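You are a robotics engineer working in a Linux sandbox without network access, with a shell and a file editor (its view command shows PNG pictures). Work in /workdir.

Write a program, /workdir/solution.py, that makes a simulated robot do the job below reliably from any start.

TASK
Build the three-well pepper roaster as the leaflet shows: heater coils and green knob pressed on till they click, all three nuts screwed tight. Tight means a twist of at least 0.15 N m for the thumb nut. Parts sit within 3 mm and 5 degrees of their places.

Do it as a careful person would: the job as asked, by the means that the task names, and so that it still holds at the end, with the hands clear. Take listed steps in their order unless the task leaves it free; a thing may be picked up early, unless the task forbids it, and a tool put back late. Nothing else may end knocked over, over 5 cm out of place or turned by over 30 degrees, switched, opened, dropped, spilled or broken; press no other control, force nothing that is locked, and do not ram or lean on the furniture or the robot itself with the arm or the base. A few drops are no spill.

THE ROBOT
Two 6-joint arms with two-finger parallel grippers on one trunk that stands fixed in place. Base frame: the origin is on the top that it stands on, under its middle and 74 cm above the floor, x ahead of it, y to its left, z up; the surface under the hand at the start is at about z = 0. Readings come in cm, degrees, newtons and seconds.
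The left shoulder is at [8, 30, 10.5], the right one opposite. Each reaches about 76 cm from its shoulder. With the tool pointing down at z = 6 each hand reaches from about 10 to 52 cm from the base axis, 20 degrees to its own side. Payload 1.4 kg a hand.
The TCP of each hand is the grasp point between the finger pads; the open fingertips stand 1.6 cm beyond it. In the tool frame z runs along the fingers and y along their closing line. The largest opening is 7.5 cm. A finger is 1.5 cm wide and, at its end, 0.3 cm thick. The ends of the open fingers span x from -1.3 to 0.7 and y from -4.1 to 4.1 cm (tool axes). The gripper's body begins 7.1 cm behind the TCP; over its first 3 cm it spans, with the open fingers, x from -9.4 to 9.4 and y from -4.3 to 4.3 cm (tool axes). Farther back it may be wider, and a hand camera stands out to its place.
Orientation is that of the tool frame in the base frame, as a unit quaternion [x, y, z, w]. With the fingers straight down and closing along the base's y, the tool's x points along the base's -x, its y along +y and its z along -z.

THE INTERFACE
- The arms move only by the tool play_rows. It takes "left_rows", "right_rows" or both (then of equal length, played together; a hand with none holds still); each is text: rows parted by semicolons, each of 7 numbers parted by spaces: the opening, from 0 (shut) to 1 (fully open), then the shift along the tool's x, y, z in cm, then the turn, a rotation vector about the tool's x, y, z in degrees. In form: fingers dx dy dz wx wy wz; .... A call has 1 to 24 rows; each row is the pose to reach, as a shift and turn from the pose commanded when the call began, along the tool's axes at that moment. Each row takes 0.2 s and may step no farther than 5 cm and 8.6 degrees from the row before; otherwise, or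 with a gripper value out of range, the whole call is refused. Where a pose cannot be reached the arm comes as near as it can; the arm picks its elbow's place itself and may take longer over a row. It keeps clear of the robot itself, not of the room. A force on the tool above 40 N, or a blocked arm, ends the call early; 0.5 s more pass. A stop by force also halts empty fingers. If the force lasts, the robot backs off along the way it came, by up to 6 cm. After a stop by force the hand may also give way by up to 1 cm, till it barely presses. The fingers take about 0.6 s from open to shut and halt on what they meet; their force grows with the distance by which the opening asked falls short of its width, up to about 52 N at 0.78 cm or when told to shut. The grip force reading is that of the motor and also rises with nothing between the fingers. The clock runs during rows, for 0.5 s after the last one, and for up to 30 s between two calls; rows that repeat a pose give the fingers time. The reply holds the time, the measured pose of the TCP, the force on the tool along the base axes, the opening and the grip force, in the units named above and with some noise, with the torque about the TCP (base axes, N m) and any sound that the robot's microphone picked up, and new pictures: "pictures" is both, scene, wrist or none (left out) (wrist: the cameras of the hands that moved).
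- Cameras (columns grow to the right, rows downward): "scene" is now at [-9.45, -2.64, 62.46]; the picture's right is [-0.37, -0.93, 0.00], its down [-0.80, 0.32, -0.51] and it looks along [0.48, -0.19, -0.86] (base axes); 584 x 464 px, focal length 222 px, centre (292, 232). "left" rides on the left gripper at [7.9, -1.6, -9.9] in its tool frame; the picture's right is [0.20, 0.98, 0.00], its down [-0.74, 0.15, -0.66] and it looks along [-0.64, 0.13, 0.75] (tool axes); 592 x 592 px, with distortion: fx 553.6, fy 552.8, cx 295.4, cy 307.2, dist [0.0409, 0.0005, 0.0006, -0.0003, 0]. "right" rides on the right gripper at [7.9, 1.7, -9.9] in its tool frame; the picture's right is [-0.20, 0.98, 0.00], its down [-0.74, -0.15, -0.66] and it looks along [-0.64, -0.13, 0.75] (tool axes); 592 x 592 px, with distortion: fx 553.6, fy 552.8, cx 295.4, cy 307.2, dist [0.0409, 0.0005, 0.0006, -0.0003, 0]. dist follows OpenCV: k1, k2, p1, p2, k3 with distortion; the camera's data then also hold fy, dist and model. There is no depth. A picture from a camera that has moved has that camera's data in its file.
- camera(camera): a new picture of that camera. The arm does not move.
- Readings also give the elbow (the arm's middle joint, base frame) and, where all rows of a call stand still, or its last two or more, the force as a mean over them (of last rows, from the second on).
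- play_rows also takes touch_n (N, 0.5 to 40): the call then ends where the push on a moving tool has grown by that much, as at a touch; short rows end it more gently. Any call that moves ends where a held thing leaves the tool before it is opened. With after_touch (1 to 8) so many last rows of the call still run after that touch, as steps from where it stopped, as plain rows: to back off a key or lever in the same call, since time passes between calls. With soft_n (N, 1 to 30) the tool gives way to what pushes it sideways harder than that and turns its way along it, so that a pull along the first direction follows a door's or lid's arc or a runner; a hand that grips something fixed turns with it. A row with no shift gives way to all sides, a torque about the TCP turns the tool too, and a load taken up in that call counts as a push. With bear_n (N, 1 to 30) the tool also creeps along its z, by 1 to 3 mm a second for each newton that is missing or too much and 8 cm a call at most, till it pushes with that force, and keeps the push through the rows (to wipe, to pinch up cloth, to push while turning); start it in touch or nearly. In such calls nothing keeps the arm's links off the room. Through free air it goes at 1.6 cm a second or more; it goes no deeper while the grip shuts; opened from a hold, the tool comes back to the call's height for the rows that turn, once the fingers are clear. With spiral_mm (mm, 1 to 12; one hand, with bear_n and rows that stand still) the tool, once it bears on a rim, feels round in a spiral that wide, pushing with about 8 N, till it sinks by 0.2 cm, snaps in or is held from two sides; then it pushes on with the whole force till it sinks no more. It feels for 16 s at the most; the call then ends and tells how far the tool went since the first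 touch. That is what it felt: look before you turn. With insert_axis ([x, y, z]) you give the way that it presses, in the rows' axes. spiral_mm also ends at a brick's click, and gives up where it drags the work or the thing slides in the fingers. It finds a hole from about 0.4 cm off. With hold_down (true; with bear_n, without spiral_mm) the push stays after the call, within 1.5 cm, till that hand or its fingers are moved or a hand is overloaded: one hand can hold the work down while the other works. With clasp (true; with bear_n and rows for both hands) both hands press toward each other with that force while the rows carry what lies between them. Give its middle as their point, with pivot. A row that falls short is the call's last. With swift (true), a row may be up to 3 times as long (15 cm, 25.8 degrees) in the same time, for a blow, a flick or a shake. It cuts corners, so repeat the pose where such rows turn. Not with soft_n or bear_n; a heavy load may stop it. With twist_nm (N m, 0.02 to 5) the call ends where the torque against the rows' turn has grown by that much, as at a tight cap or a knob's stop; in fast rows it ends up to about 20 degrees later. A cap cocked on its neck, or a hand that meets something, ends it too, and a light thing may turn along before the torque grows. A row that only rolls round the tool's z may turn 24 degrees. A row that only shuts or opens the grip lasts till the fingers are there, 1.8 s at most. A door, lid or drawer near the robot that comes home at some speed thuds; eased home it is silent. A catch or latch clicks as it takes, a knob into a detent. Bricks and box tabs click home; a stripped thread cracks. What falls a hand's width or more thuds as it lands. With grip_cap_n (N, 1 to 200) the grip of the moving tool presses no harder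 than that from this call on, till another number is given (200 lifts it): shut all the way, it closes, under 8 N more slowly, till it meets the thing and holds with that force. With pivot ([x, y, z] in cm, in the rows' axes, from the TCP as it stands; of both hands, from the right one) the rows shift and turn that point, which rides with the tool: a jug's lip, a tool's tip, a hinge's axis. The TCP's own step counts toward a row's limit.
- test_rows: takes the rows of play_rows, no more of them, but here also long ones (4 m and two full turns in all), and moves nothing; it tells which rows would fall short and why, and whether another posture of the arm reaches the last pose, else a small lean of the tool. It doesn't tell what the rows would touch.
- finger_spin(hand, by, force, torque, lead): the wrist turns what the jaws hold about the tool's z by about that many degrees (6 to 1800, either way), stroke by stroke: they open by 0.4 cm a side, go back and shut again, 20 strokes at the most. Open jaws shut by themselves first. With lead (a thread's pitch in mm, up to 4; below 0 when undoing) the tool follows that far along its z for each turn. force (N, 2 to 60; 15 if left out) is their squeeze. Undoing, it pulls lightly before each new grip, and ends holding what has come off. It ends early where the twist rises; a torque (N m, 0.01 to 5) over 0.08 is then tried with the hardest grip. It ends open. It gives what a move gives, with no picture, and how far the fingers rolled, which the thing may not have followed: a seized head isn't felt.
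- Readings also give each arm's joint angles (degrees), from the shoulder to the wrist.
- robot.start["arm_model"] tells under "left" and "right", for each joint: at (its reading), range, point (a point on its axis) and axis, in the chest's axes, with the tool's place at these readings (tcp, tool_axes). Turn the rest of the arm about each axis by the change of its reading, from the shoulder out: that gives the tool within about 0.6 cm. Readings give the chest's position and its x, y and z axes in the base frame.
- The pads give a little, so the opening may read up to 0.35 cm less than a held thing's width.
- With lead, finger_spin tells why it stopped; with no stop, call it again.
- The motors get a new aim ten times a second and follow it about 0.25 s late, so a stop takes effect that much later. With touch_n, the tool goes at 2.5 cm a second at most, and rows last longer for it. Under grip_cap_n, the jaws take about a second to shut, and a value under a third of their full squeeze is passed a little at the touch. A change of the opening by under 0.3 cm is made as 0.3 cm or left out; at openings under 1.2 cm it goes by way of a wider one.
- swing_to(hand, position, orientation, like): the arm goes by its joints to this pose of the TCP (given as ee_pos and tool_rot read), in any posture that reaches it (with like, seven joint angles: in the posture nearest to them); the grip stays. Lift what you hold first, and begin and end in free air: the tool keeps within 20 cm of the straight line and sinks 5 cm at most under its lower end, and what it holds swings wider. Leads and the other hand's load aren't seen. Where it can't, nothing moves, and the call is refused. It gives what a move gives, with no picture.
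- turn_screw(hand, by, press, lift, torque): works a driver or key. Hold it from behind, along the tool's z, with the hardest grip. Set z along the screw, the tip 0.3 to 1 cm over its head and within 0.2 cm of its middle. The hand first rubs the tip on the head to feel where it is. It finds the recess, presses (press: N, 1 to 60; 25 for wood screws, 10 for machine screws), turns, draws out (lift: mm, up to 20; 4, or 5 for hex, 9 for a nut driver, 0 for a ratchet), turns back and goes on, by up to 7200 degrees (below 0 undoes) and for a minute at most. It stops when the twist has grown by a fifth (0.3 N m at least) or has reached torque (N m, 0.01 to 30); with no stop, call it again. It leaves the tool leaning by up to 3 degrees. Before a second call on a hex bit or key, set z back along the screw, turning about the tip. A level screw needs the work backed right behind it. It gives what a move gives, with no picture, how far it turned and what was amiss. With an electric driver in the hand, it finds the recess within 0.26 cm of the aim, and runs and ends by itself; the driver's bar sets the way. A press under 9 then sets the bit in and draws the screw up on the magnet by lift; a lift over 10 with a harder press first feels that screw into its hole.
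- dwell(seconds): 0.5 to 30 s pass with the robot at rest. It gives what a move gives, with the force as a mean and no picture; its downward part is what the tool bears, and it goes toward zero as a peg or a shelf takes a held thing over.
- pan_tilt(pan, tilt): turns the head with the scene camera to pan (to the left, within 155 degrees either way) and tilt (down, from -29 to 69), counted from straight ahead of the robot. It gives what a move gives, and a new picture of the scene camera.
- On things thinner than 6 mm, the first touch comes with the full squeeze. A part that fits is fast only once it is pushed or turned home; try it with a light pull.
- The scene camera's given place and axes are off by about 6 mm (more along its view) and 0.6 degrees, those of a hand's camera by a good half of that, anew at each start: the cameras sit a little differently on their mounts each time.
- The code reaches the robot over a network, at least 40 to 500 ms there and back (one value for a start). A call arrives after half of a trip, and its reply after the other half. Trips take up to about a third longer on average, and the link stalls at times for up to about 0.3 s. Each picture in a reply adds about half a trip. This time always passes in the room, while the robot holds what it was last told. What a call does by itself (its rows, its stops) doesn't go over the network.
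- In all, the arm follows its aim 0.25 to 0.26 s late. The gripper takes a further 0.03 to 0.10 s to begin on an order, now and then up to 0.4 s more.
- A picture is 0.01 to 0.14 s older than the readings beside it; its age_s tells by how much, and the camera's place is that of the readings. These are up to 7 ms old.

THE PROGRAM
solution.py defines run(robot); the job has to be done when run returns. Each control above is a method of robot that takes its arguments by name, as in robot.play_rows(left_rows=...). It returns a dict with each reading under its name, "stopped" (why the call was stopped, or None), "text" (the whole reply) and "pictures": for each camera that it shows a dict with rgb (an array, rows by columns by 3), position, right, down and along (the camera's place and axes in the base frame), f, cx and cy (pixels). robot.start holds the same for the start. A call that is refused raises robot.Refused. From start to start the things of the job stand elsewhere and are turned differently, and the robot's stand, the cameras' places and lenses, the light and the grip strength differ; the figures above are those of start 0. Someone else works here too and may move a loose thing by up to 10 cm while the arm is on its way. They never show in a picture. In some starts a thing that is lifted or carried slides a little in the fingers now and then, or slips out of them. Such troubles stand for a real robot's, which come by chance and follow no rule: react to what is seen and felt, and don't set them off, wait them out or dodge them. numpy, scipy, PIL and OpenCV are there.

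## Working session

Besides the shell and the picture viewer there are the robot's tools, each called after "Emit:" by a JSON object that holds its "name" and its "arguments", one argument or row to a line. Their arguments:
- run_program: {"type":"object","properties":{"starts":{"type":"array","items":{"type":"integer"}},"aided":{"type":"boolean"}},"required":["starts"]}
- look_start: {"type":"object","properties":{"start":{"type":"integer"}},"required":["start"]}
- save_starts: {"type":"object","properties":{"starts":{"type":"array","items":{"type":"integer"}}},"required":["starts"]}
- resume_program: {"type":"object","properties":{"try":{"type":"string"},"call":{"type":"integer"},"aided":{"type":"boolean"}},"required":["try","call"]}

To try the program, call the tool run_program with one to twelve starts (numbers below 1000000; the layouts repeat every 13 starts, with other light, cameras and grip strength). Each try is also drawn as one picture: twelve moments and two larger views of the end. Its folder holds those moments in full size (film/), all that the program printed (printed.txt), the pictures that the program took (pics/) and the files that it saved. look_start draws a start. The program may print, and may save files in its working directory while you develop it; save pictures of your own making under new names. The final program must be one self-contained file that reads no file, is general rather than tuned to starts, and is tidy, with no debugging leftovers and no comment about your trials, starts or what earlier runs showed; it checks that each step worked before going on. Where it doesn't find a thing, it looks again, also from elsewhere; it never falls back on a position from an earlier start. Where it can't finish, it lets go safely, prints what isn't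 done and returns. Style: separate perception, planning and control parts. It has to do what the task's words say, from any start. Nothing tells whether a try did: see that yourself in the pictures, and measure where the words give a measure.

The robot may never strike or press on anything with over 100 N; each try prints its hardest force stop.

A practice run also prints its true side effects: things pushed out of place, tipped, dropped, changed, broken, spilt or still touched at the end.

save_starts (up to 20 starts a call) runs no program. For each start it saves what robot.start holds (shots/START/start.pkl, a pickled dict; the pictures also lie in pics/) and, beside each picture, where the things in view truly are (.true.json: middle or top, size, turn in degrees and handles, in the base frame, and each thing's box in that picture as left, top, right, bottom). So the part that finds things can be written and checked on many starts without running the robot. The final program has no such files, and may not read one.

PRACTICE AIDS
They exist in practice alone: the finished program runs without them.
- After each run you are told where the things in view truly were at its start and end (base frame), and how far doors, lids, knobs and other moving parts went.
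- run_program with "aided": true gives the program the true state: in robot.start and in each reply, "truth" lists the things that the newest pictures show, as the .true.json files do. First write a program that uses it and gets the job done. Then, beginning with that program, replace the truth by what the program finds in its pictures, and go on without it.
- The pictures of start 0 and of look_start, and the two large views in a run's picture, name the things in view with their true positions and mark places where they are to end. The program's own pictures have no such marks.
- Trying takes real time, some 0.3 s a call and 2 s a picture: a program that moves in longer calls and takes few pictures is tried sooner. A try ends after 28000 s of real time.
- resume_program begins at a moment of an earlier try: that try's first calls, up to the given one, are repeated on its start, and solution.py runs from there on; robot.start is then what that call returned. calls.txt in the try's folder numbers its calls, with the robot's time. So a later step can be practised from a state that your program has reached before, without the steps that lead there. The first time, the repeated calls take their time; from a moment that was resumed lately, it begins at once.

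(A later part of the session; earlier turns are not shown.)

```bash
cd /workdir/dev && cat p5_world.py
```

```text
# ======================================================================================
# Perception: one Kalman filter over the errors of arms and cameras and the parts' poses
# ======================================================================================
class Belief:
    def __init__(self):
        self.mean, self.cov = np.zeros(0), np.zeros((0, 0))

    def add(self, deviations):
        """New unknowns with these standard deviations. Gives their place in the state."""
        self.mean = np.r_[self.mean, np.zeros(len(deviations))]
        self.cov = block_diag(self.cov, np.diag(np.square(deviations)))
        return slice(len(self.mean) - len(deviations), len(self.mean))

    def fade(self, block, keep, root):
        """Keeps only a share of what is known about some unknowns, and adds noise to them."""
        keep = np.broadcast_to(keep, len(root))
        self.mean[block] *= keep
        self.cov[block] *= keep[:, None]
        self.cov[:, block] *= keep
        self.cov[block, block] += root @ root.T

    def learn(self, slopes, expected, fit):
        gain = self.cov @ slopes.T @ np.linalg.inv(expected)
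        self.mean += gain @ fit.twist
        self.cov -= gain @ (expected - fit.spread) @ gain.T
        self.cov = (self.cov + self.cov.T) / 2


class Mounted:
    """Something that rides on a carrier, or stands fixed if it has none, at a pose that is not known exactly."""

    def __init__(self, belief, carrier, local, root):
        self.belief, self.block = belief, belief.add(np.zeros(6))
        self.mount(carrier, local, root)

    def mount(self, carrier, local, root):
        self.carrier, self.local = carrier, local
        self.belief.fade(self.block, 0.0, root)

    def loosen(self, root):
        self.belief.fade(self.block, 1.0, root)

    @property
    def relative(self):
        return self.local @ twist_motion(self.belief.mean[self.block], ORIGIN)

    @property
    def frame(self):
        return self.relative if self.carrier is None else self.carrier.frame @ self.relative

    def slopes(self, pivot):
        """Its twist about the pivot for each unknown of the filter."""
        result = np.zeros((6, len(self.belief.mean))) if self.carrier is None else self.carrier.slopes(pivot)
        result[:, self.block] += frame_twists(self.frame, pivot)
        return result


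class Hand:
    """Where a tool truly is: the joints are off their readings by offsets, bending, play and a changing rest."""
    WOBBLE = np.array([0.1, 0.1, 0.1, 0.18, 0.18, 0.18])

    def __init__(self, belief, side):
        self.belief, self.side = belief, side
        self.stand = Mounted(belief, None, pose(SHOULDER[side]), spread_of(0.35, 0.35))
        self.blocks = [belief.add(deviations) for deviations in
                       ([1.5] * 6, [0.2, 0.06, 0.06, 0.5, 0.7, 0.7], [0.2] * 6, self.WOBBLE)]
        self.joints, self.lag, self.gap = None, np.zeros(6), WIDEST

    def read(self, joints, lag, gap):
        if self.joints is not None:
            keep = np.exp(-np.abs(joints - self.joints) / 15 - np.abs(joints - self.joints).max() / 60 - 0.003)
            self.belief.fade(self.blocks[-1], keep, np.diag(self.WOBBLE * np.sqrt(1 - keep ** 2)))
        self.joints, self.lag, self.gap = joints, lag, gap

    def _causes(self, joints, lag):
        torques = weight_torques(self.side, joints) + STIFFNESS * lag
        return [np.ones(6), torques, np.tanh(torques / (0.6 * STIFFNESS * FRICTION)), np.ones(6)]

    def errors(self, joints, lag=0.0):
        return sum(self.belief.mean[block] * cause for block, cause in zip(self.blocks, self._causes(joints, lag)))

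    @property
    def footing(self):
        return self.stand.frame @ pose(-SHOULDER[self.side])

    @property
    def true_joints(self):
        return self.joints + self.errors(self.joints, self.lag)

    @property
    def frame(self):
        return self.footing @ tool_pose(self.side, self.true_joints)

    def slopes(self, pivot):
        result, twists = self.stand.slopes(pivot), joint_twists(self.side, self.joints, pivot)
        for block, cause in zip(self.blocks, self._causes(self.joints, self.lag)):
            result[:, block] += twists * cause
        return result


class Part(Mounted):
    """A part on the table, in a hand or on the base. `play` is how it may shift unseen where it is now.

    It is `seated` once it sits on its `seat`, and `fast` once it needs no more pressing or turning.
    It is `suspect` as long as it may have fallen over unseen. `width` is what lay between the fingers when it was taken.
    """

    def __init__(self, belief, kind):
        super().__init__(belief, None, np.eye(4), spread_of(0, 0))
        self.kind, self.known, self.suspect, self.play = kind, False, False, spread_of(0, 0)
        self.seat, self.seated, self.fast = None, False, False
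        self.width, self.failed_grasps, self.awkward_places = 0.0, [], []

    @property
    def place(self):
        return self.frame[:3, 3]

    @property
    def body(self):
        return Body(SHAPES[self.kind], self.frame)

    @property
    def fallen(self):
        return lean(self.frame) > 60

    @property
    def tilts(self):
        """The tilts at which it may rest on the table."""
        return (0, *FALLEN.get(self.kind, ())) if self.suspect else (0,)

    def rest_at(self, frame, doubt):
        """Takes the part to rest on the table near this pose."""
        tilt = min(self.tilts, key=lambda tilt: abs(tilt - lean(frame)))
        rest, turning = resting(self.kind, tilt), 1.5 if tilt % 180 else float(self.kind in PERIOD)
        spot = pose(Body(SHAPES[self.kind], frame).middle * (1, 1, 0), about_z(bearing(frame[:3, 2 if tilt % 180 else 0])))
        to_own = frame_twists(inverse(rest), ORIGIN)
        self.mount(None, spot @ rest, to_own @ spread_of((doubt, doubt, 0.01), (0.03, 0.03, 8.0 * turning)))
        self.known, self.play = True, to_own @ spread_of((0.1, 0.1, 0), (0, 0, 0.6 * turning))

    def ride(self, hand, relative):
        """Takes the part to be held. It can slide along the pads and swivel between them."""
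        self.play = frame_twists(inverse(relative), ORIGIN) @ spread_of((0.07, 0.025, 0.07), (0.35, 0.9, 0.35))
        self.play[5] *= 1.0 if self.kind in PERIOD else 0.01
        self.mount(hand, relative, 1.5 * self.play)
        self.suspect = False

    def sit_on(self, base, local):
        self.play = spread_of(0.06, (0.4, 0.4, 0.4 * (self.kind in PERIOD)))
        self.mount(base, local, self.play)


SPOTS, BACK_ROW = table_grid(2.0) + 0.7 * UP, np.arange(*TABLE_Y)


class World:
    """All that the program knows about where things are."""

    def __init__(self):
        self.belief = Belief()
        self.hands = {side: Hand(self.belief, side) for side in SHOULDER}
        self.cameras = {side: Mounted(self.belief, hand, CAMERA_MOUNT[side], spread_of((0.28, 0.28, 0.6), 0.3))
                        for side, hand in self.hands.items()}
        self.cameras["scene"] = Mounted(self.belief, None, np.eye(4), spread_of((0.5, 0.5, 1.0), 0.5))
        self.gains = {name: np.ones(3) for name in self.cameras}
        self.parts = [Part(self.belief, kind) for kind, count in COUNTS.items() for _ in range(count)]
        self.base = self.parts[0]
        self.uncalibrated, self.bounds = set(SHOULDER), (47.0, 50.0, -75.0)
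        self.beside_leaflet = np.zeros(len(BACK_ROW), bool)
        self.unsearched, self.vacated = np.ones(SPOTS.shape[:2]), []

    def bodies(self, without=()):
        return [part.body for part in self.parts if part.known and part not in without]

    def take_bounds(self):
        """The leaflet stands just behind the parts, and the room ends some way beside them."""
        bodies = self.bodies(without=[part for part in self.parts if part.suspect or part.fallen])
        self.bounds = (max([self.bounds[0]] + [body.place[0] + body.solids[0].radius - 0.5 for body in bodies]),
                       max([self.bounds[1]] + [body.place[1] + 18 for body in bodies]),
                       min([self.bounds[2]] + [body.place[1] - 25 for body in bodies]))

    def note_leaflet(self, view):
        """Where the mat shows behind the parts, the leaflet does not stand."""
        pixels = view.project([[(53, y, z) for y in BACK_ROW] for z in (7, 9, 11, 13)])
        free = (is_blue(view.sample(view.rgb, pixels)) & (view.sight(pixels) > 1e3)).all(0)
        self.beside_leaflet |= ndimage.binary_opening(free, np.ones(7))

    def view(self, name, picture):
        """A picture, with its colours balanced and its camera where it is believed to be."""
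        view = View(picture)
        gain = view.mat_gain()
        self.gains[name] = self.gains[name] if gain is None else gain
        view.balance(self.gains[name])
        view.camera = self.cameras[name]
        if name == "scene":
            view.camera.local = view.frame
        view.frame = view.camera.frame
        return view

    def mask_robot(self, view):
        mask, cover = view.silhouette(), view.cover
        for side, hand in self.hands.items():
            blocks = [carry(hand.frame, block) for block in hand_blocks(side, hand.gap)]
            capsules = arm_capsules(side, hand.true_joints)
            if view.camera.carrier is hand:
                cover = view.distances(blocks[:-1])
            else:
                mask |= view.silhouette(blocks, capsules + [(SHOULDER[side] * (1, 1, 0), SHOULDER[side], 4.5)])
        view.cover = ndimage.minimum_filter(np.where(mask, 0, cover), 7 if view.camera.carrier else 3)

    def _measure(self, view, thing, pivot, size, sketch):
        """Fits an outline within what the filter allows."""
        slopes = thing.slopes(pivot) - view.camera.slopes(pivot)
        sight = pivot - view.eye
        pixel = np.linalg.norm(sight) / view.focal[0]
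        noise = block_diag((0.015 + 0.35 * pixel) ** 2 * np.eye(3) + (0.35 * pixel / size) ** 2 * np.outer(sight, sight),
                           (0.05 + 30 * pixel / size) ** 2 * np.eye(3))
        expected = slopes @ self.belief.cov @ slopes.T + noise
        fit = fit_outline(sketch, pivot, expected)
        fit.slopes, fit.expected = slopes, expected
        return fit

    def _accept(self, view, fit, least_share, least_count):
        """Learns from a fit if it is good."""
        fit.good = (fit.share >= least_share and fit.count >= least_count
                    and fit.twist @ np.linalg.solve(fit.expected, fit.twist) < 40)
        if fit.good:
            self.belief.learn(fit.slopes, fit.expected, fit)
            view.frame = view.camera.frame
        return fit.good

    def observe_fingers(self, view):
        """Learns how a hand's camera sits from where it shows its own fingers."""
        hand = view.camera.carrier
        frame, blocks = hand.frame, finger_blocks(hand.gap)

        def sketch(motion, coarseness, _):
            return finger_outline(view, [carry(motion @ frame, block) for block in blocks], 5 * coarseness)
        return self._accept(view, self._measure(view, hand, frame[:3, 3], 4.0, sketch), 0.6, 40)

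    def _match(self, view, part):
        body, others = part.body, self.bodies(without=[part])
        spacing = np.clip(0.2 * body.radius * view.focal[0] / np.linalg.norm(body.middle - view.eye), 1.5, 5.0)

        def sketch(motion, coarseness, beyond):
            return body_outline(view, Body(body.solids, motion @ body.frame), others, spacing * coarseness, beyond)
        return self._measure(view, part, body.middle, max(body.radius, body.height / 2), sketch)

    def find(self, view, part, doubts=(0, 3, 9), least_share=0.45):
        """Looks for a part where it is believed to be, allowing for a shift only if that explains the picture better."""
        before, best = self.belief.cov.copy(), None
        for doubt in doubts:
            part.loosen(doubt * part.play)
            fit = self._match(view, part)
            if best is None or (fit.count > 1.15 * best.count + 3 and fit.share > best.share + 0.08):
                best, loosened = fit, self.belief.cov
            self.belief.cov = before.copy()
            if best.share > 0.62:
                break
        self.belief.cov = loosened
        if not self._accept(view, best, least_share, 10):
            self.belief.cov = before
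        return best

    def edges_in_view(self, view, part):
        """About how many pixels of its outline a part should show."""
        if not (part.known and view.covers(part.body)):
            return 0
        spacing = np.clip(0.5 * part.body.radius * view.focal[0] / np.linalg.norm(part.place - view.eye), 2.0, 9.0)
        return spacing * len(body_outline(view, part.body, self.bodies(without=[part]), spacing))

    def find_all(self, view, parts):
        """Observes those of the parts that show in a view, beginning with the one that shows most.

        Gives the fits of those that ought to show well.
        """
        edges, fits = {part: self.edges_in_view(view, part) for part in parts}, {}
        for part in sorted(parts, key=edges.get, reverse=True):
            if edges[part] >= 60:
                fits[part] = self.find(view, part, (0, 3) if edges[part] >= 400 or part.carrier is None else (0,))
        return {part: fit for part, fit in fits.items() if edges[part] >= (150 if view.camera.carrier else 90)}

    def built(self):
        return [part for part in self.parts if part.known and self.base in (part, part.carrier)]

    def lose(self, part):
        """Gives up where a part was believed to be, and makes the table round there due for a search."""
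        self.vacated.append((part.kind, part.body.middle))
        nearness = np.exp(-0.5 * (np.linalg.norm((SPOTS - part.place)[..., :2], axis=-1) / 8) ** 2)
        self.unsearched = np.maximum(self.unsearched, 0.15 + 10 * nearness)
        part.known = part.seated = part.fast = False
        part.suspect = True

    def note_pop(self):
        """Something that had clicked home has come off: the one that is nearest to a hand."""
        fitted = [part for part in self.parts if part.kind in PRESSED and (part.fast or isinstance(part.carrier, Hand))]
        if fitted:
            part = min(fitted, key=lambda part: min(np.linalg.norm(hand.frame[:3, 3] - part.body.middle)
                                                    for hand in self.hands.values()))
            part.seated = part.fast = False
            part.loosen(3 * part.play)

    def is_there(self, view, part):
        """Observes a part on the table. A faint outline is excused where no mat shows in its place."""
        fit = self.find(view, part)
        if fit.good or mat_showing(view, part.body, self.bodies(without=[part])) > 0.08:
            return fit.good
        return self.find(view, part, (0,), 0.3).share > 0.18

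    def check_loose(self, view, without=()):
        """Observes the parts on the table. Gives those that are not where they were, and are now lost."""
        fits = self.find_all(view, [part for part in self.parts[1:] if part.carrier is None and part not in without])
        gone = [part for part, fit in fits.items()
                if fit.share < 0.3 and mat_showing(view, part.body, self.bodies(without=[part])) > 0.22]
        for part in gone:
            self.lose(part)
        return gone

    def note_searched(self, view):
        spots = SPOTS.reshape(-1, 3)
        away = np.linalg.norm(spots - view.eye, axis=1)
        seen = ((view.depth(spots) > 5) & (view.sight(view.project(spots), 25) > away)
                & (cast(view.eye, unit(spots - view.eye), self.bodies() + FEET)[0] > away - 0.5))
        left = np.clip(away / 150, 0.05, 1) ** 2 if view.camera.carrier else 0.4
        self.unsearched *= np.where(seen, left, 1.0).reshape(self.unsearched.shape)

    def likeliest_spot(self, part):
        """Where to look next for a part, or None if all has been searched."""
        near_base = np.exp(-(np.linalg.norm(SPOTS - self.base.place, axis=-1) / 50) ** 2) if self.base.known else 1.0
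        chances = self.unsearched * near_base * self.free_for(part, SPOTS) * self.within_bounds(SPOTS, -2.0, -2.0)
        chances = ndimage.gaussian_filter(chances, 3.0, mode="constant")
        if chances.max() < 0.004:
            return None
        spot = SPOTS[np.unravel_index(np.argmax(chances), chances.shape)]
        self.unsearched *= 1 - 0.7 * np.exp(-0.5 * (np.linalg.norm(SPOTS - spot, axis=-1) / 7) ** 2)
        return spot

    def within_bounds(self, places, margin, aside):
        back, left, right = self.bounds
        x, y = places[..., 0], places[..., 1]
        return (x > 8 + margin) & (x < back - margin) & (y < left - aside) & (y > right + aside)

    def free_for(self, part, places, margin=-0.8):
        """Whether the part's middle could be over each of these places. With a margin, the others count in full."""
        radius = SHAPES[part.kind][0].radius
        free = np.all([np.linalg.norm(places - foot.place, axis=-1) > 5 + max(2 * margin, 0) for foot in FEET], axis=0)
        for other in self.parts:
            if other.known and other is not part and other.carrier is None:
                body = other.body
                reach = np.hypot(body.radius, other.fallen * body.height / 2) if margin > 0 else body.solids[0].radius
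                free &= np.linalg.norm((places - body.middle)[..., :2], axis=-1) > radius + reach + margin
        return free

    def neighbours(self, part):
        """The loose parts close to one, the nearest first."""
        gaps = {other: flat_distance(other.body.middle, part.body.middle) - other.body.radius for other in self.parts[1:]
                if other.known and other.carrier is None and other is not part}
        return [other for other in sorted(gaps, key=gaps.get) if gaps[other] < part.body.height + 5]

    def missing(self, *kinds):
        return [part for part in self.parts if not part.known and (part.kind in kinds or not kinds)]

    def _try_at(self, view, part, frames):
        """Takes a part to rest near that one of these poses which the picture bears out best, if any."""
        def merit(frame):
            part.rest_at(frame, 1.0)
            return self._match(view, part).merit
        part.rest_at(max(frames, key=merit) if len(frames) > 1 else frames[0], 1.0)
        part.known = (in_the_open(view, part.body, self.bodies(without=[part])) > 0.35
                      and self.find(view, part, (0,), 0.5 if part.suspect else 0.55).good)

    def search(self, view, kind):
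        """Looks anywhere in the picture for the parts of this kind that are not known.

        A place from which such a part was lost is believed again only from a hand's camera.
        """
        missing = self.missing(kind)
        if not missing:
            return
        barred = [place for lost, place in self.vacated if lost == kind and view.camera.carrier is None]
        likely = [found for tilt in missing[0].tilts for found in
                  likely_poses(view, kind, tilt, lambda places: self.free_for(missing[0], places), len(missing) + 3)]
        for _, frame in sorted(likely, key=lambda found: -found[0]):
            place = Body(SHAPES[kind], frame).middle * (1, 1, 0)
            if missing and self.free_for(missing[0], place) and all(flat_distance(place, old) > 1.5 for old in barred):
                yaws = range(0, 120, 20) if kind in PERIOD else [0]
                self._try_at(view, missing[0], [frame @ pose(rotation=about_z(yaw)) for yaw in yaws])
                missing = self.missing(kind)

    def identify(self, view, part):
        """Tells from a close view how a suspect part rests, about where it is believed to be. Else it is lost.

        The outline gives the way of its axis, and the shading tells which end is its top.
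        """
        place, believed = part.body.middle * (1, 1, 0), part.frame
        heading = bearing(believed[:3, 2 if part.fallen else 0])
        self._try_at(view, part, [pose(place, about_z(heading + yaw)) @ resting(part.kind, tilt)
                                  for tilt in part.tilts for yaw in yaws_of(part.kind, tilt)])
        if not part.known:
            part.rest_at(believed, 1.0)
            return self.lose(part)
        body = part.body
        flipped = Body(body.solids, body.frame @ pose(body.height * UP, about_y(180)))
        if part.kind in EITHER_END and shading_favours(view, flipped, body, self.bodies(without=[part])):
            self._try_at(view, part, [flipped.frame])

    def orient_base(self, view):
        """The bare base looks alike every third of a turn, but for its control box."""
        frames = [self.base.frame @ pose(rotation=about_z(yaw)) for yaw in (0, 120, 240)]
        showing = [box_showing(view, frame) for frame in frames]
        if self.base.known and max(showing) > showing[0] + 0.25:
            self.base.rest_at(frames[np.argmax(showing)], 0.5)
            self.find(view, self.base)
```

```bash
cd /workdir/dev && cat p8_job.py
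```

```text
# ======================================================================================
# The job: looking for the parts
# ======================================================================================
SAFE_HEIGHT, MOST_LOOKS = 24.0, 12


class Scout:
    """Moves the cameras about till the parts are known."""

    def __init__(self, rig):
        self.rig, self.world = rig, rig.world

    def take_in(self, view):
        """Checks all the known parts that a view shows, and searches it for the others."""
        self.world.find_all(view, self.world.built())
        self.world.check_loose(view)
        for kind in COUNTS:
            self.world.search(view, kind)
        if len(self.world.built()) == 1:
            self.world.orient_base(view)
        self.world.take_bounds()
        self.world.note_searched(view)
        if view.camera.carrier is None:
            self.world.note_leaflet(view)

    def look_at(self, target, distance, elevations=(50, 65, 85), azimuths=range(0, 360, 30), sides=SHOULDER):
        """The view of a point from a hand's camera, or None if no arm can get there."""
        floor = max([0.0] + [part.body.height for part in self.world.missing()])
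        for side in sorted(sides, key=lambda side: abs(flat_distance(SHOULDER[side], target) - 28)):
            arm = self.rig.use(side)
            space = arm.space(floor)
            choices = chain(space.viewpoints(target, distance, elevations, azimuths),
                            space.viewpoints(target, 0.75 * distance, (45, 60, 75), azimuths))
            for joints in islice(choices, 3):
                try:
                    arm.travel(joints, WIDEST, floor)
                except Trouble:
                    continue
                return arm.view()
        return None

    def overlook(self, swing=None):
        """The scene camera's view with the arms drawn in."""
        for arm in self.rig.arms.values():
            arm.park(swing)
        return self.rig.view("scene")

    def search(self):
        """Looks for whatever is missing: from above, with the arms one way and the other, then from close by."""
        for swing in (None, 20.0):
            if self.world.missing():
                self.take_in(self.overlook(swing))
        for count in range(MOST_LOOKS):
            spot = self.world.likeliest_spot(self.world.missing()[0]) if self.world.missing() else None
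            if spot is None:
                break
            view = self.look_at(spot, 40.0, (60, 75, 88) if count % 2 else (75, 88))
            if view is not None:
                self.take_in(view)

    def measure_base(self):
        """Both hands see the base from close by, which also tells how each arm is off its readings."""
        for side in SHOULDER:
            view = self.look_at(self.world.base.place + 6 * UP, 34.0, sides=[side])
            if view is not None:
                self.take_in(view)

    def survey(self):
        for arm in self.rig.arms.values():
            self.rig.view(arm.side, self.rig.robot.start)
            arm.withdraw(30.0)
        for _ in range(2):
            self.search()
            if self.world.base.known:
                return self.measure_base()
            self.world.unsearched[:] = 1.0
        raise Trouble("the base is not to be found")

    def follow_base(self):
        """Finds the base again after it has been moved, by the largest thing on it."""
        view, base = self.overlook(), self.world.base
        outer = max(self.world.built(), key=lambda part: self.world.edges_in_view(view, part))
        base.loosen(spread_of((5, 5, 0), (0, 0, 8)))
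        self.world.find(view, outer, (0,))
        self.world.find_all(view, self.world.built())

    def examine(self, part):
        """Looks from close by how a suspect part rests. The ends of one that lies show best along its axis."""
        distance = 19.0 + part.body.height
        for _ in range(2):
            endwise = part.fallen and lean(part.frame) < 120
            azimuths = bearing(part.frame[:3, 2]) + np.array([0, 25, -25, 180, 155, 205]) if endwise else range(0, 360, 30)
            view = (self.look_at(part.body.middle, distance, (40, 55), azimuths)
                    or self.look_at(part.body.middle, distance + 5, (50, 65, 80)))
            if view is not None:
                self.world.find_all(view, self.world.built())
                self.world.identify(view, part)
            if view is None or endwise or not (part.known and part.fallen):
                break
        part.suspect = not part.known

    def refresh(self, kind):
        """Makes sure that the picture of the table is up to date before a part of this kind is fetched."""
        self.take_in(self.rig.view("scene"))
        for _ in range(3):
            if self.world.missing():
                self.search()
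            suspects = [part for part in self.world.parts if part.known and part.suspect]
            for part in suspects:
                self.examine(part)
            if all(part.known for part in suspects):
                break
        if self.world.missing(kind):
            self.world.unsearched[:] = 1.0


# ======================================================================================
# The job: taking a part and fitting it
# ======================================================================================
NUDGES = [(0, 0, 0), (0, 0, 0), (0.16, 0, 0), (-0.16, 0, 0), (0, 0.16, 0), (0, -0.16, 0)]
PRESSES, LIGHT_PULL = (8, 15, 22, 28, 33, 37, 52), 4.5
RUNNING_GRIP, TIGHT, STIFFENING, WRIST_FRICTION = 20, 0.25, 0.09, 0.15


class BaseMoved(Trouble):
    """The base is not where it was."""


def holds(arm, width):
    return abs(arm.hand.gap + 0.1 - width) < min(0.45, 0.5 * width)


class Fitter:
    def __init__(self, rig):
        self.rig, self.world, self.base = rig, rig.world, rig.world.base

    def look(self, arm, part):
        """Finds a part with the hand's camera. At the base, all that is built tells where the hand is."""
        view = arm.view()
        if part.carrier is None:
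            seen = self.world.is_there(view, part)
            if seen and self.world.check_loose(view, without=[part]):
                raise Trouble(f"something beside the {part.kind} has been moved")
            return seen
        fits = self.world.find_all(view, [other for other in self.world.built() if other is not part])
        if fits and max(fit.share for fit in fits.values()) < 0.2:
            raise BaseMoved("the base is not where it was")
        return self.world.find(view, part, least_share=0.35).good

    def height(self, part, goal):
        """How far a part is above a pose on the base."""
        return part.place[2] - (self.base.frame @ goal)[2, 3]

    def tool_for(self, part, goal, lift=0.0):
        """Where the tool has to be for the held part to be this far above a pose on the base."""
        return shifted(self.base.frame @ goal, lift * UP) @ inverse(part.relative)

    @staticmethod
    def check_hold(arm, part):
        if not holds(arm, part.width):
            raise Trouble(f"the fingers do not hold the {part.kind}")

    def keep_sight(self, arm, part):
        if not self.look(arm, part):
            self.world.lose(part)
            raise Trouble(f"the {part.kind} is not where it was")

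    def pick(self, arm, part, plan):
        hold, part.width = plan.hold, plan.width
        lift, within = clearing_lift(part.body, part.frame @ hold), np.clip(0.3 * (plan.opening - plan.width), 0.1, 0.2)
        part.failed_grasps.append((plan.side, plan.pitch))
        arm.go_above(part.frame @ hold, (lift + 3, lift + 1.5, lift), plan.opening)
        for count in range(4):
            self.keep_sight(arm, part)
            if count and arm.miss(shifted(part.frame @ hold, (lift - 0.4) * UP)) < 1.3 * within:
                break
            arm.settle(shifted(part.frame @ hold, (lift - 0.4) * UP), within)
        part.suspect = part.carrier is None
        arm.ease(part.frame @ hold, 0.4)
        self.keep_sight(arm, part)
        if arm.miss(part.frame @ hold) > 0.25 and arm.hand.frame[2, 3] < (part.frame @ hold)[2, 3] + 0.5:
            arm.settle(part.frame @ hold, 0.2, tries=2)
        if arm.miss(part.frame @ hold) > 0.45:
            raise Trouble(f"the fingers do not get round the {part.kind}")
        relative = inverse(arm.hand.frame) @ part.frame
        arm.grip(0.0)
        self.check_hold(arm, part)
        squared = pose(rotation=aligning(relative[:3, 2], unit(relative[:3, 2] * (1, 0, 1)))) @ relative
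        squared[1, 3] = np.sign(relative[1, 3]) * GRIPS[part.kind].aside
        part.ride(arm.hand, squared)
        arm.load = part
        arm.rise(2.5)
        self.check_hold(arm, part)
        self.world.find(arm.view(), part, least_share=0.35)

    def bring(self, arm):
        """Carries the held part over its seat. Gives the pose on the base that it is to take."""
        part, top = arm.load, GRIPS[arm.load.kind].gates[0] + HOVER
        stance = seat_stance(Space(self.world, arm.side, None, [part]), part.kind, self.base.frame @ pose(part.seat),
                             inverse(part.relative), least_gap=-0.3)
        if stance is None:
            raise Trouble(f"the {arm.side} arm cannot set the {part.kind} down")
        goal = pose(part.seat, about_z(stance.yaw))
        arm.go_above(self.tool_for(part, goal), top + np.array([5.0 if part.kind == "knob" else 2.5, 1.5, 0.5, 0.0]))
        self.check_hold(arm, part)
        part.loosen(part.play)
        self.look(arm, part)
        arm.settle(self.tool_for(part, goal, top), 0.15, tries=2)
        self.look(arm, part)
        return goal

    def align(self, arm, goal, lift):
        """Holds the part exactly over a pose, as checked in a picture."""
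        for _ in range(3):
            arm.settle(self.tool_for(arm.load, goal, lift), 0.06)
            self.look(arm, arm.load)
            if arm.miss(self.tool_for(arm.load, goal, lift)) < 0.09:
                break

    def sink(self, arm, goal, gate, bottom):
        """Lowers the part through a gate in short stages. Tells whether it followed."""
        part, first = arm.load, max(gate - 0.8, bottom)
        for level in np.linspace(first, bottom, 1 + int(np.ceil((first - bottom) / 2.5))):
            tool = self.tool_for(part, goal, level)
            arm.ease(tool, 0.15 if level == first else 0.45, CALMING[3::2])
            if self.height(part, goal) > level + 0.35 and GRIPS[part.kind].coax:
                arm.push(tool, part.place, np.r_[np.full(16, GRIPS[part.kind].coax), np.zeros(5)], 1.1)
            if self.height(part, goal) > level + 0.35:
                return False
        return True

    def lower(self, arm, goal):
        """Threads the held part through its gates. Where it hangs, it is lifted and tried again a little aside."""
        grip = GRIPS[arm.load.kind]
        for gate, bottom in zip(grip.gates, [gate + 0.5 for gate in grip.gates[1:]] + [grip.rest - 0.1]):
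            for nudge in NUDGES:
                self.align(arm, shifted(goal, nudge), gate + 0.35)
                if self.sink(arm, shifted(goal, nudge), gate, bottom):
                    break
                arm.rise(max(gate + 0.6 - self.height(arm.load, goal), 0.3))
                arm.load.loosen(arm.load.play)
                self.base.loosen(0.3 * self.base.play)
                self.look(arm, arm.load)
            else:
                raise Trouble(f"the {arm.load.kind} does not go in")

    def press(self, arm, goal):
        """Pushes the held part home, harder and harder till it clicks. Without a click, a light pull tells."""
        part, before = arm.load, 0.0
        tool = shifted(arm.hand.frame, -max(self.height(part, goal), 0.0) * UP)
        for force in PRESSES:
            if arm.clicked:
                break
            stopped = arm.push(tool, part.place, np.r_[np.linspace(before, force, 4)[1:], force], 0.5)
            before = 0.0 if stopped else force
        arm.push(tool, part.place, np.linspace(before, 0, 5))
        if not arm.clicked:
            pressed = self.height(part, goal)
            arm.push(tool, part.place, np.full(12, -LIGHT_PULL), 1.0)
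            if self.height(part, goal) > pressed + 0.2 or pressed > 0.3:
                raise Trouble(f"the {part.kind} did not click")
            arm.push(tool, part.place, np.zeros(3))

    @staticmethod
    def let_go(arm, part, opening):
        arm.load = None
        arm.grip(opening)
        arm.rise(clearing_lift(part.body, arm.hand.frame))

    def sits_right(self, arm, part):
        """Looks whether a part that has been let go rests on its seat."""
        part.loosen(spread_of((0, 0, 0.1), 0))
        seen = self.look(arm, part)
        off = part.relative[:3, 3] - part.seat
        return seen and off[2] < GRIPS[part.kind].rest + 0.25 and np.hypot(*off[:2]) < 0.3 and lean(part.relative) < 4

    def fit(self, arm):
        """Puts the held part in its place and checks that it sits there."""
        part, pressed = arm.load, arm.load.kind in PRESSED
        goal = self.bring(arm)
        arm.sounds = []
        self.lower(arm, goal)
        if pressed:
            self.press(arm, goal)
        part.sit_on(self.base, goal if pressed else shifted(goal, 0.93 * GRIPS[part.kind].rest * UP))
        part.seated = part.fast = pressed
        self.let_go(arm, part, GRIPS[part.kind].release)
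        self.base.loosen(0.2 * self.base.play)
        if not (self.sits_right(arm, part) or pressed):
            arm.withdraw(arm.hand.frame[2, 3] + 4)
            if not self.sits_right(arm, part):
                raise Trouble(f"the {part.kind} does not sit right")
        if not pressed:
            part.seated, part.fast = True, part.kind != "nut"

    def put_down(self, arm):
        """Sets the held part on a free spot of the table, upright if that can be done."""
        part, opening = arm.load, min(arm.load.width + 1.8, WIDEST)
        found = plan_setting_down(Space(self.world, arm.side, None, [part]), part.kind, inverse(part.relative), opening,
                                  free_spots(self.world, part))
        if found is None:
            raise Trouble(f"there is no room to put the {part.kind} down")
        tool = found[1]
        arm.go_above(tool, (5, 3, 1.5))
        part.loosen(part.play)
        self.world.find(arm.view(), part, least_share=0.35)
        tool = off_table(shifted(tool, -Body(SHAPES[part.kind], tool @ part.relative).levels[0] * UP))
        arm.settle(shifted(tool, 1.2 * UP), 0.2, tries=2)
        arm.ease(shifted(tool, -0.3 * UP), 0.2)
        part.suspect = True
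        part.rest_at(part.frame if lean(part.frame) > 77 else pose(part.place), 0.5)
        self.let_go(arm, part, opening)

    def screw(self, nut):
        """Turns a nut that sits on its rod, stroke by stroke, till it is tight."""
        opening, goal = GRIPS["nut"].opening, pose(nut.seat)
        side, grasp, first, last = plan_turning([Space(self.world, side, None, [nut], alone=True) for side in SHOULDER],
                                                self.base.frame @ goal)
        arm, yaw, free_twists = self.rig.use(side), (first + last) / 2, []

        def tool(angle):
            return self.base.frame @ goal @ pose(max(self.height(nut, goal), NUT_GRIP_LIFT) * UP, about_z(angle)) @ grasp

        def stroke(start, end, gap, **options):
            count = 1 + int(abs(end - start) / 7.5)
            shares = np.r_[0.0, 0.4, np.arange(1, count), count - 0.4, count] / count
            arm.sweep([tool(start + share * (end - start)) for share in shares], gap, 0.0 if gap else 1.5, nut.place, **options)
            return end

        arm.go_above(tool(yaw), (3.5, 2.5, 1.8), opening)
        self.look(arm, nut)
        arm.settle(tool(yaw), 0.12, tries=3)
        for count in range(int(3600 / (first - last))):
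            stroke(yaw, first, opening)
            if count % 3 == 0:
                self.look(arm, nut)
            arm.grip(0.0)
            self.check_hold(arm, nut)
            yaw = stroke(first, first - 20, 0.0)
            free_twists.append(min(arm.twist, WRIST_FRICTION))
            twists = [arm.twist - np.median(free_twists)]
            while max(twists[-3:]) > STIFFENING and max(twists) < TIGHT and yaw - 7 > last:
                yaw = stroke(yaw, yaw - 7, 0.0)
                twists.append(arm.twist - np.median(free_twists))
            log('    stroke',count,'%.0f'%(first-last),'free %.2f'%np.median(free_twists),np.array(twists),'h %.2f'%self.height(nut,goal))
            if max(twists) >= TIGHT and self.height(nut, goal) < 0.2:
                nut.sit_on(self.base, goal)
                nut.fast = True
                return self.let_go(arm, nut, GRIPS["nut"].release)
            yaw = stroke(yaw, last, 0.0, grip_cap_n=RUNNING_GRIP)
            nut.local = shifted(nut.local, -np.clip(self.height(nut, goal), 0.0, (first - last) / 360 * THREAD_PITCH) * UP)
            nut.loosen(spread_of((0, 0, 0.03), 0))
            arm.grip(opening)
        raise Trouble("the nut did not get tight")


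# ======================================================================================
# The job: the leaflet's steps
# ======================================================================================
STEPS = ("coil", "well", "shell", "plate", "nut", "lid", "knob")
MOST_SETBACKS, TRIES_IN_HAND = 10, 2


class Job:
    def __init__(self, robot):
        self.rig = Rig(robot)
        self.world, self.arms = self.rig.world, self.rig.arms
        self.scout, self.fitter = Scout(self.rig), Fitter(self.rig)
        self.tries_in_hand = 0

    def undone(self, kind):
        return [part for part in self.world.parts if part.kind == kind and not part.fast]

    def shift(self, part):
        """Picks a part up only to put it down elsewhere. Tells whether there was a way to."""
        plan = plan_shifting(self.world, part)
        if plan is not None:
            self.tries_in_hand = TRIES_IN_HAND
            part.awkward_places.append(part.body.middle)
            self.fitter.pick(self.rig.use(plan.side), part, plan)
        return plan is not None

    def fetch(self, kind):
        """Picks up the next part of a kind.

        One that has fallen over, or that no arm can bring to its seat, is first stood on a better spot.
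        If it cannot even be taken, its nearest neighbour is moved away.
        """
        self.scout.refresh(kind)
        loose = [part for part in self.undone(kind) if part.known]
        if not loose:
            raise Trouble(f"a {kind} is not to be found")
        if any(self.shift(part) for part in loose if part.fallen):
            return
        part, seat, plan = (loose[0], None, None) if all(part.fallen for part in loose) else next_transfer(self.world, kind)
        if plan is not None:
            part.seat, self.tries_in_hand = seat, 0
            self.fitter.pick(self.rig.use(plan.side), part, plan)
        elif not any(map(self.shift, [part] * (not part.fallen) + self.world.neighbours(part))):
            raise Trouble(f"no arm can take the {kind}")

    def advance(self, kind):
        """Does the next thing toward having all parts of a kind in place."""
        busy = [arm for arm in self.arms.values() if arm.load is not None]
        on_rods = [part for part in self.undone(kind) if part.seated]
        if busy and self.tries_in_hand < TRIES_IN_HAND:
            self.tries_in_hand += 1
            self.fitter.fit(busy[0])
        elif busy:
            self.fitter.put_down(busy[0])
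        elif on_rods:
            self.fitter.screw(on_rods[0])
        else:
            self.fetch(kind)

    def recover(self, trouble):
        """Takes stock of what the hands hold, and draws them clear of the work."""
        for arm in self.arms.values():
            if arm.load is not None and not holds(arm, arm.load.width):
                self.world.lose(arm.load)
                arm.load = None
            if arm.load is None and arm.opening == 0:
                arm.grip(min(arm.hand.gap + 1.8, WIDEST))
            arm.withdraw(SAFE_HEIGHT + (0.0 if arm.load is None else GRIPS[arm.load.kind].tip - 4))
        if isinstance(trouble, BaseMoved):
            self.scout.follow_base()

    def step(self, kind):
        """One of the leaflet's steps, taken up again after each setback."""
        setbacks, trouble = 0, None
        for _ in range(4 * (COUNTS[kind] + MOST_SETBACKS)):
            try:
                if trouble is not None:
                    self.recover(trouble)
                if not self.undone(kind):
                    return
                trouble = None
                self.advance(kind)
            except (Trouble, self.rig.robot.Refused) as error:
                setbacks, trouble = setbacks + 1, error
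                print(f"Setback: {error}.")
                if setbacks > MOST_SETBACKS:
                    break
        raise Trouble(f"the step with the {kind} cannot be finished")

    def build(self):
        self.scout.survey()
        for kind in STEPS:
            self.step(kind)

    def wind_up(self):
        """Puts down what is still held, and takes the hands clear."""
        for arm in self.arms.values():
            try:
                if arm.load is not None:
                    self.fitter.put_down(arm)
                arm.withdraw(SAFE_HEIGHT)
                arm.park()
            except (Trouble, self.rig.robot.Refused) as error:
                print(f"The {arm.side} hand could not be taken clear: {error}.")

    def report(self):
        left = [f"{len(self.undone(kind))} {kind}(s)" for kind in STEPS if self.undone(kind)]
        print("Not fitted: " + ", ".join(left) + "." if left else "The roaster is built.")


def run(robot):
    job = Job(robot)
    try:
        job.build()
    except (Trouble, robot.Refused) as error:
        print(f"Stopped: {error}.")
    job.wind_up()
    job.report()
```

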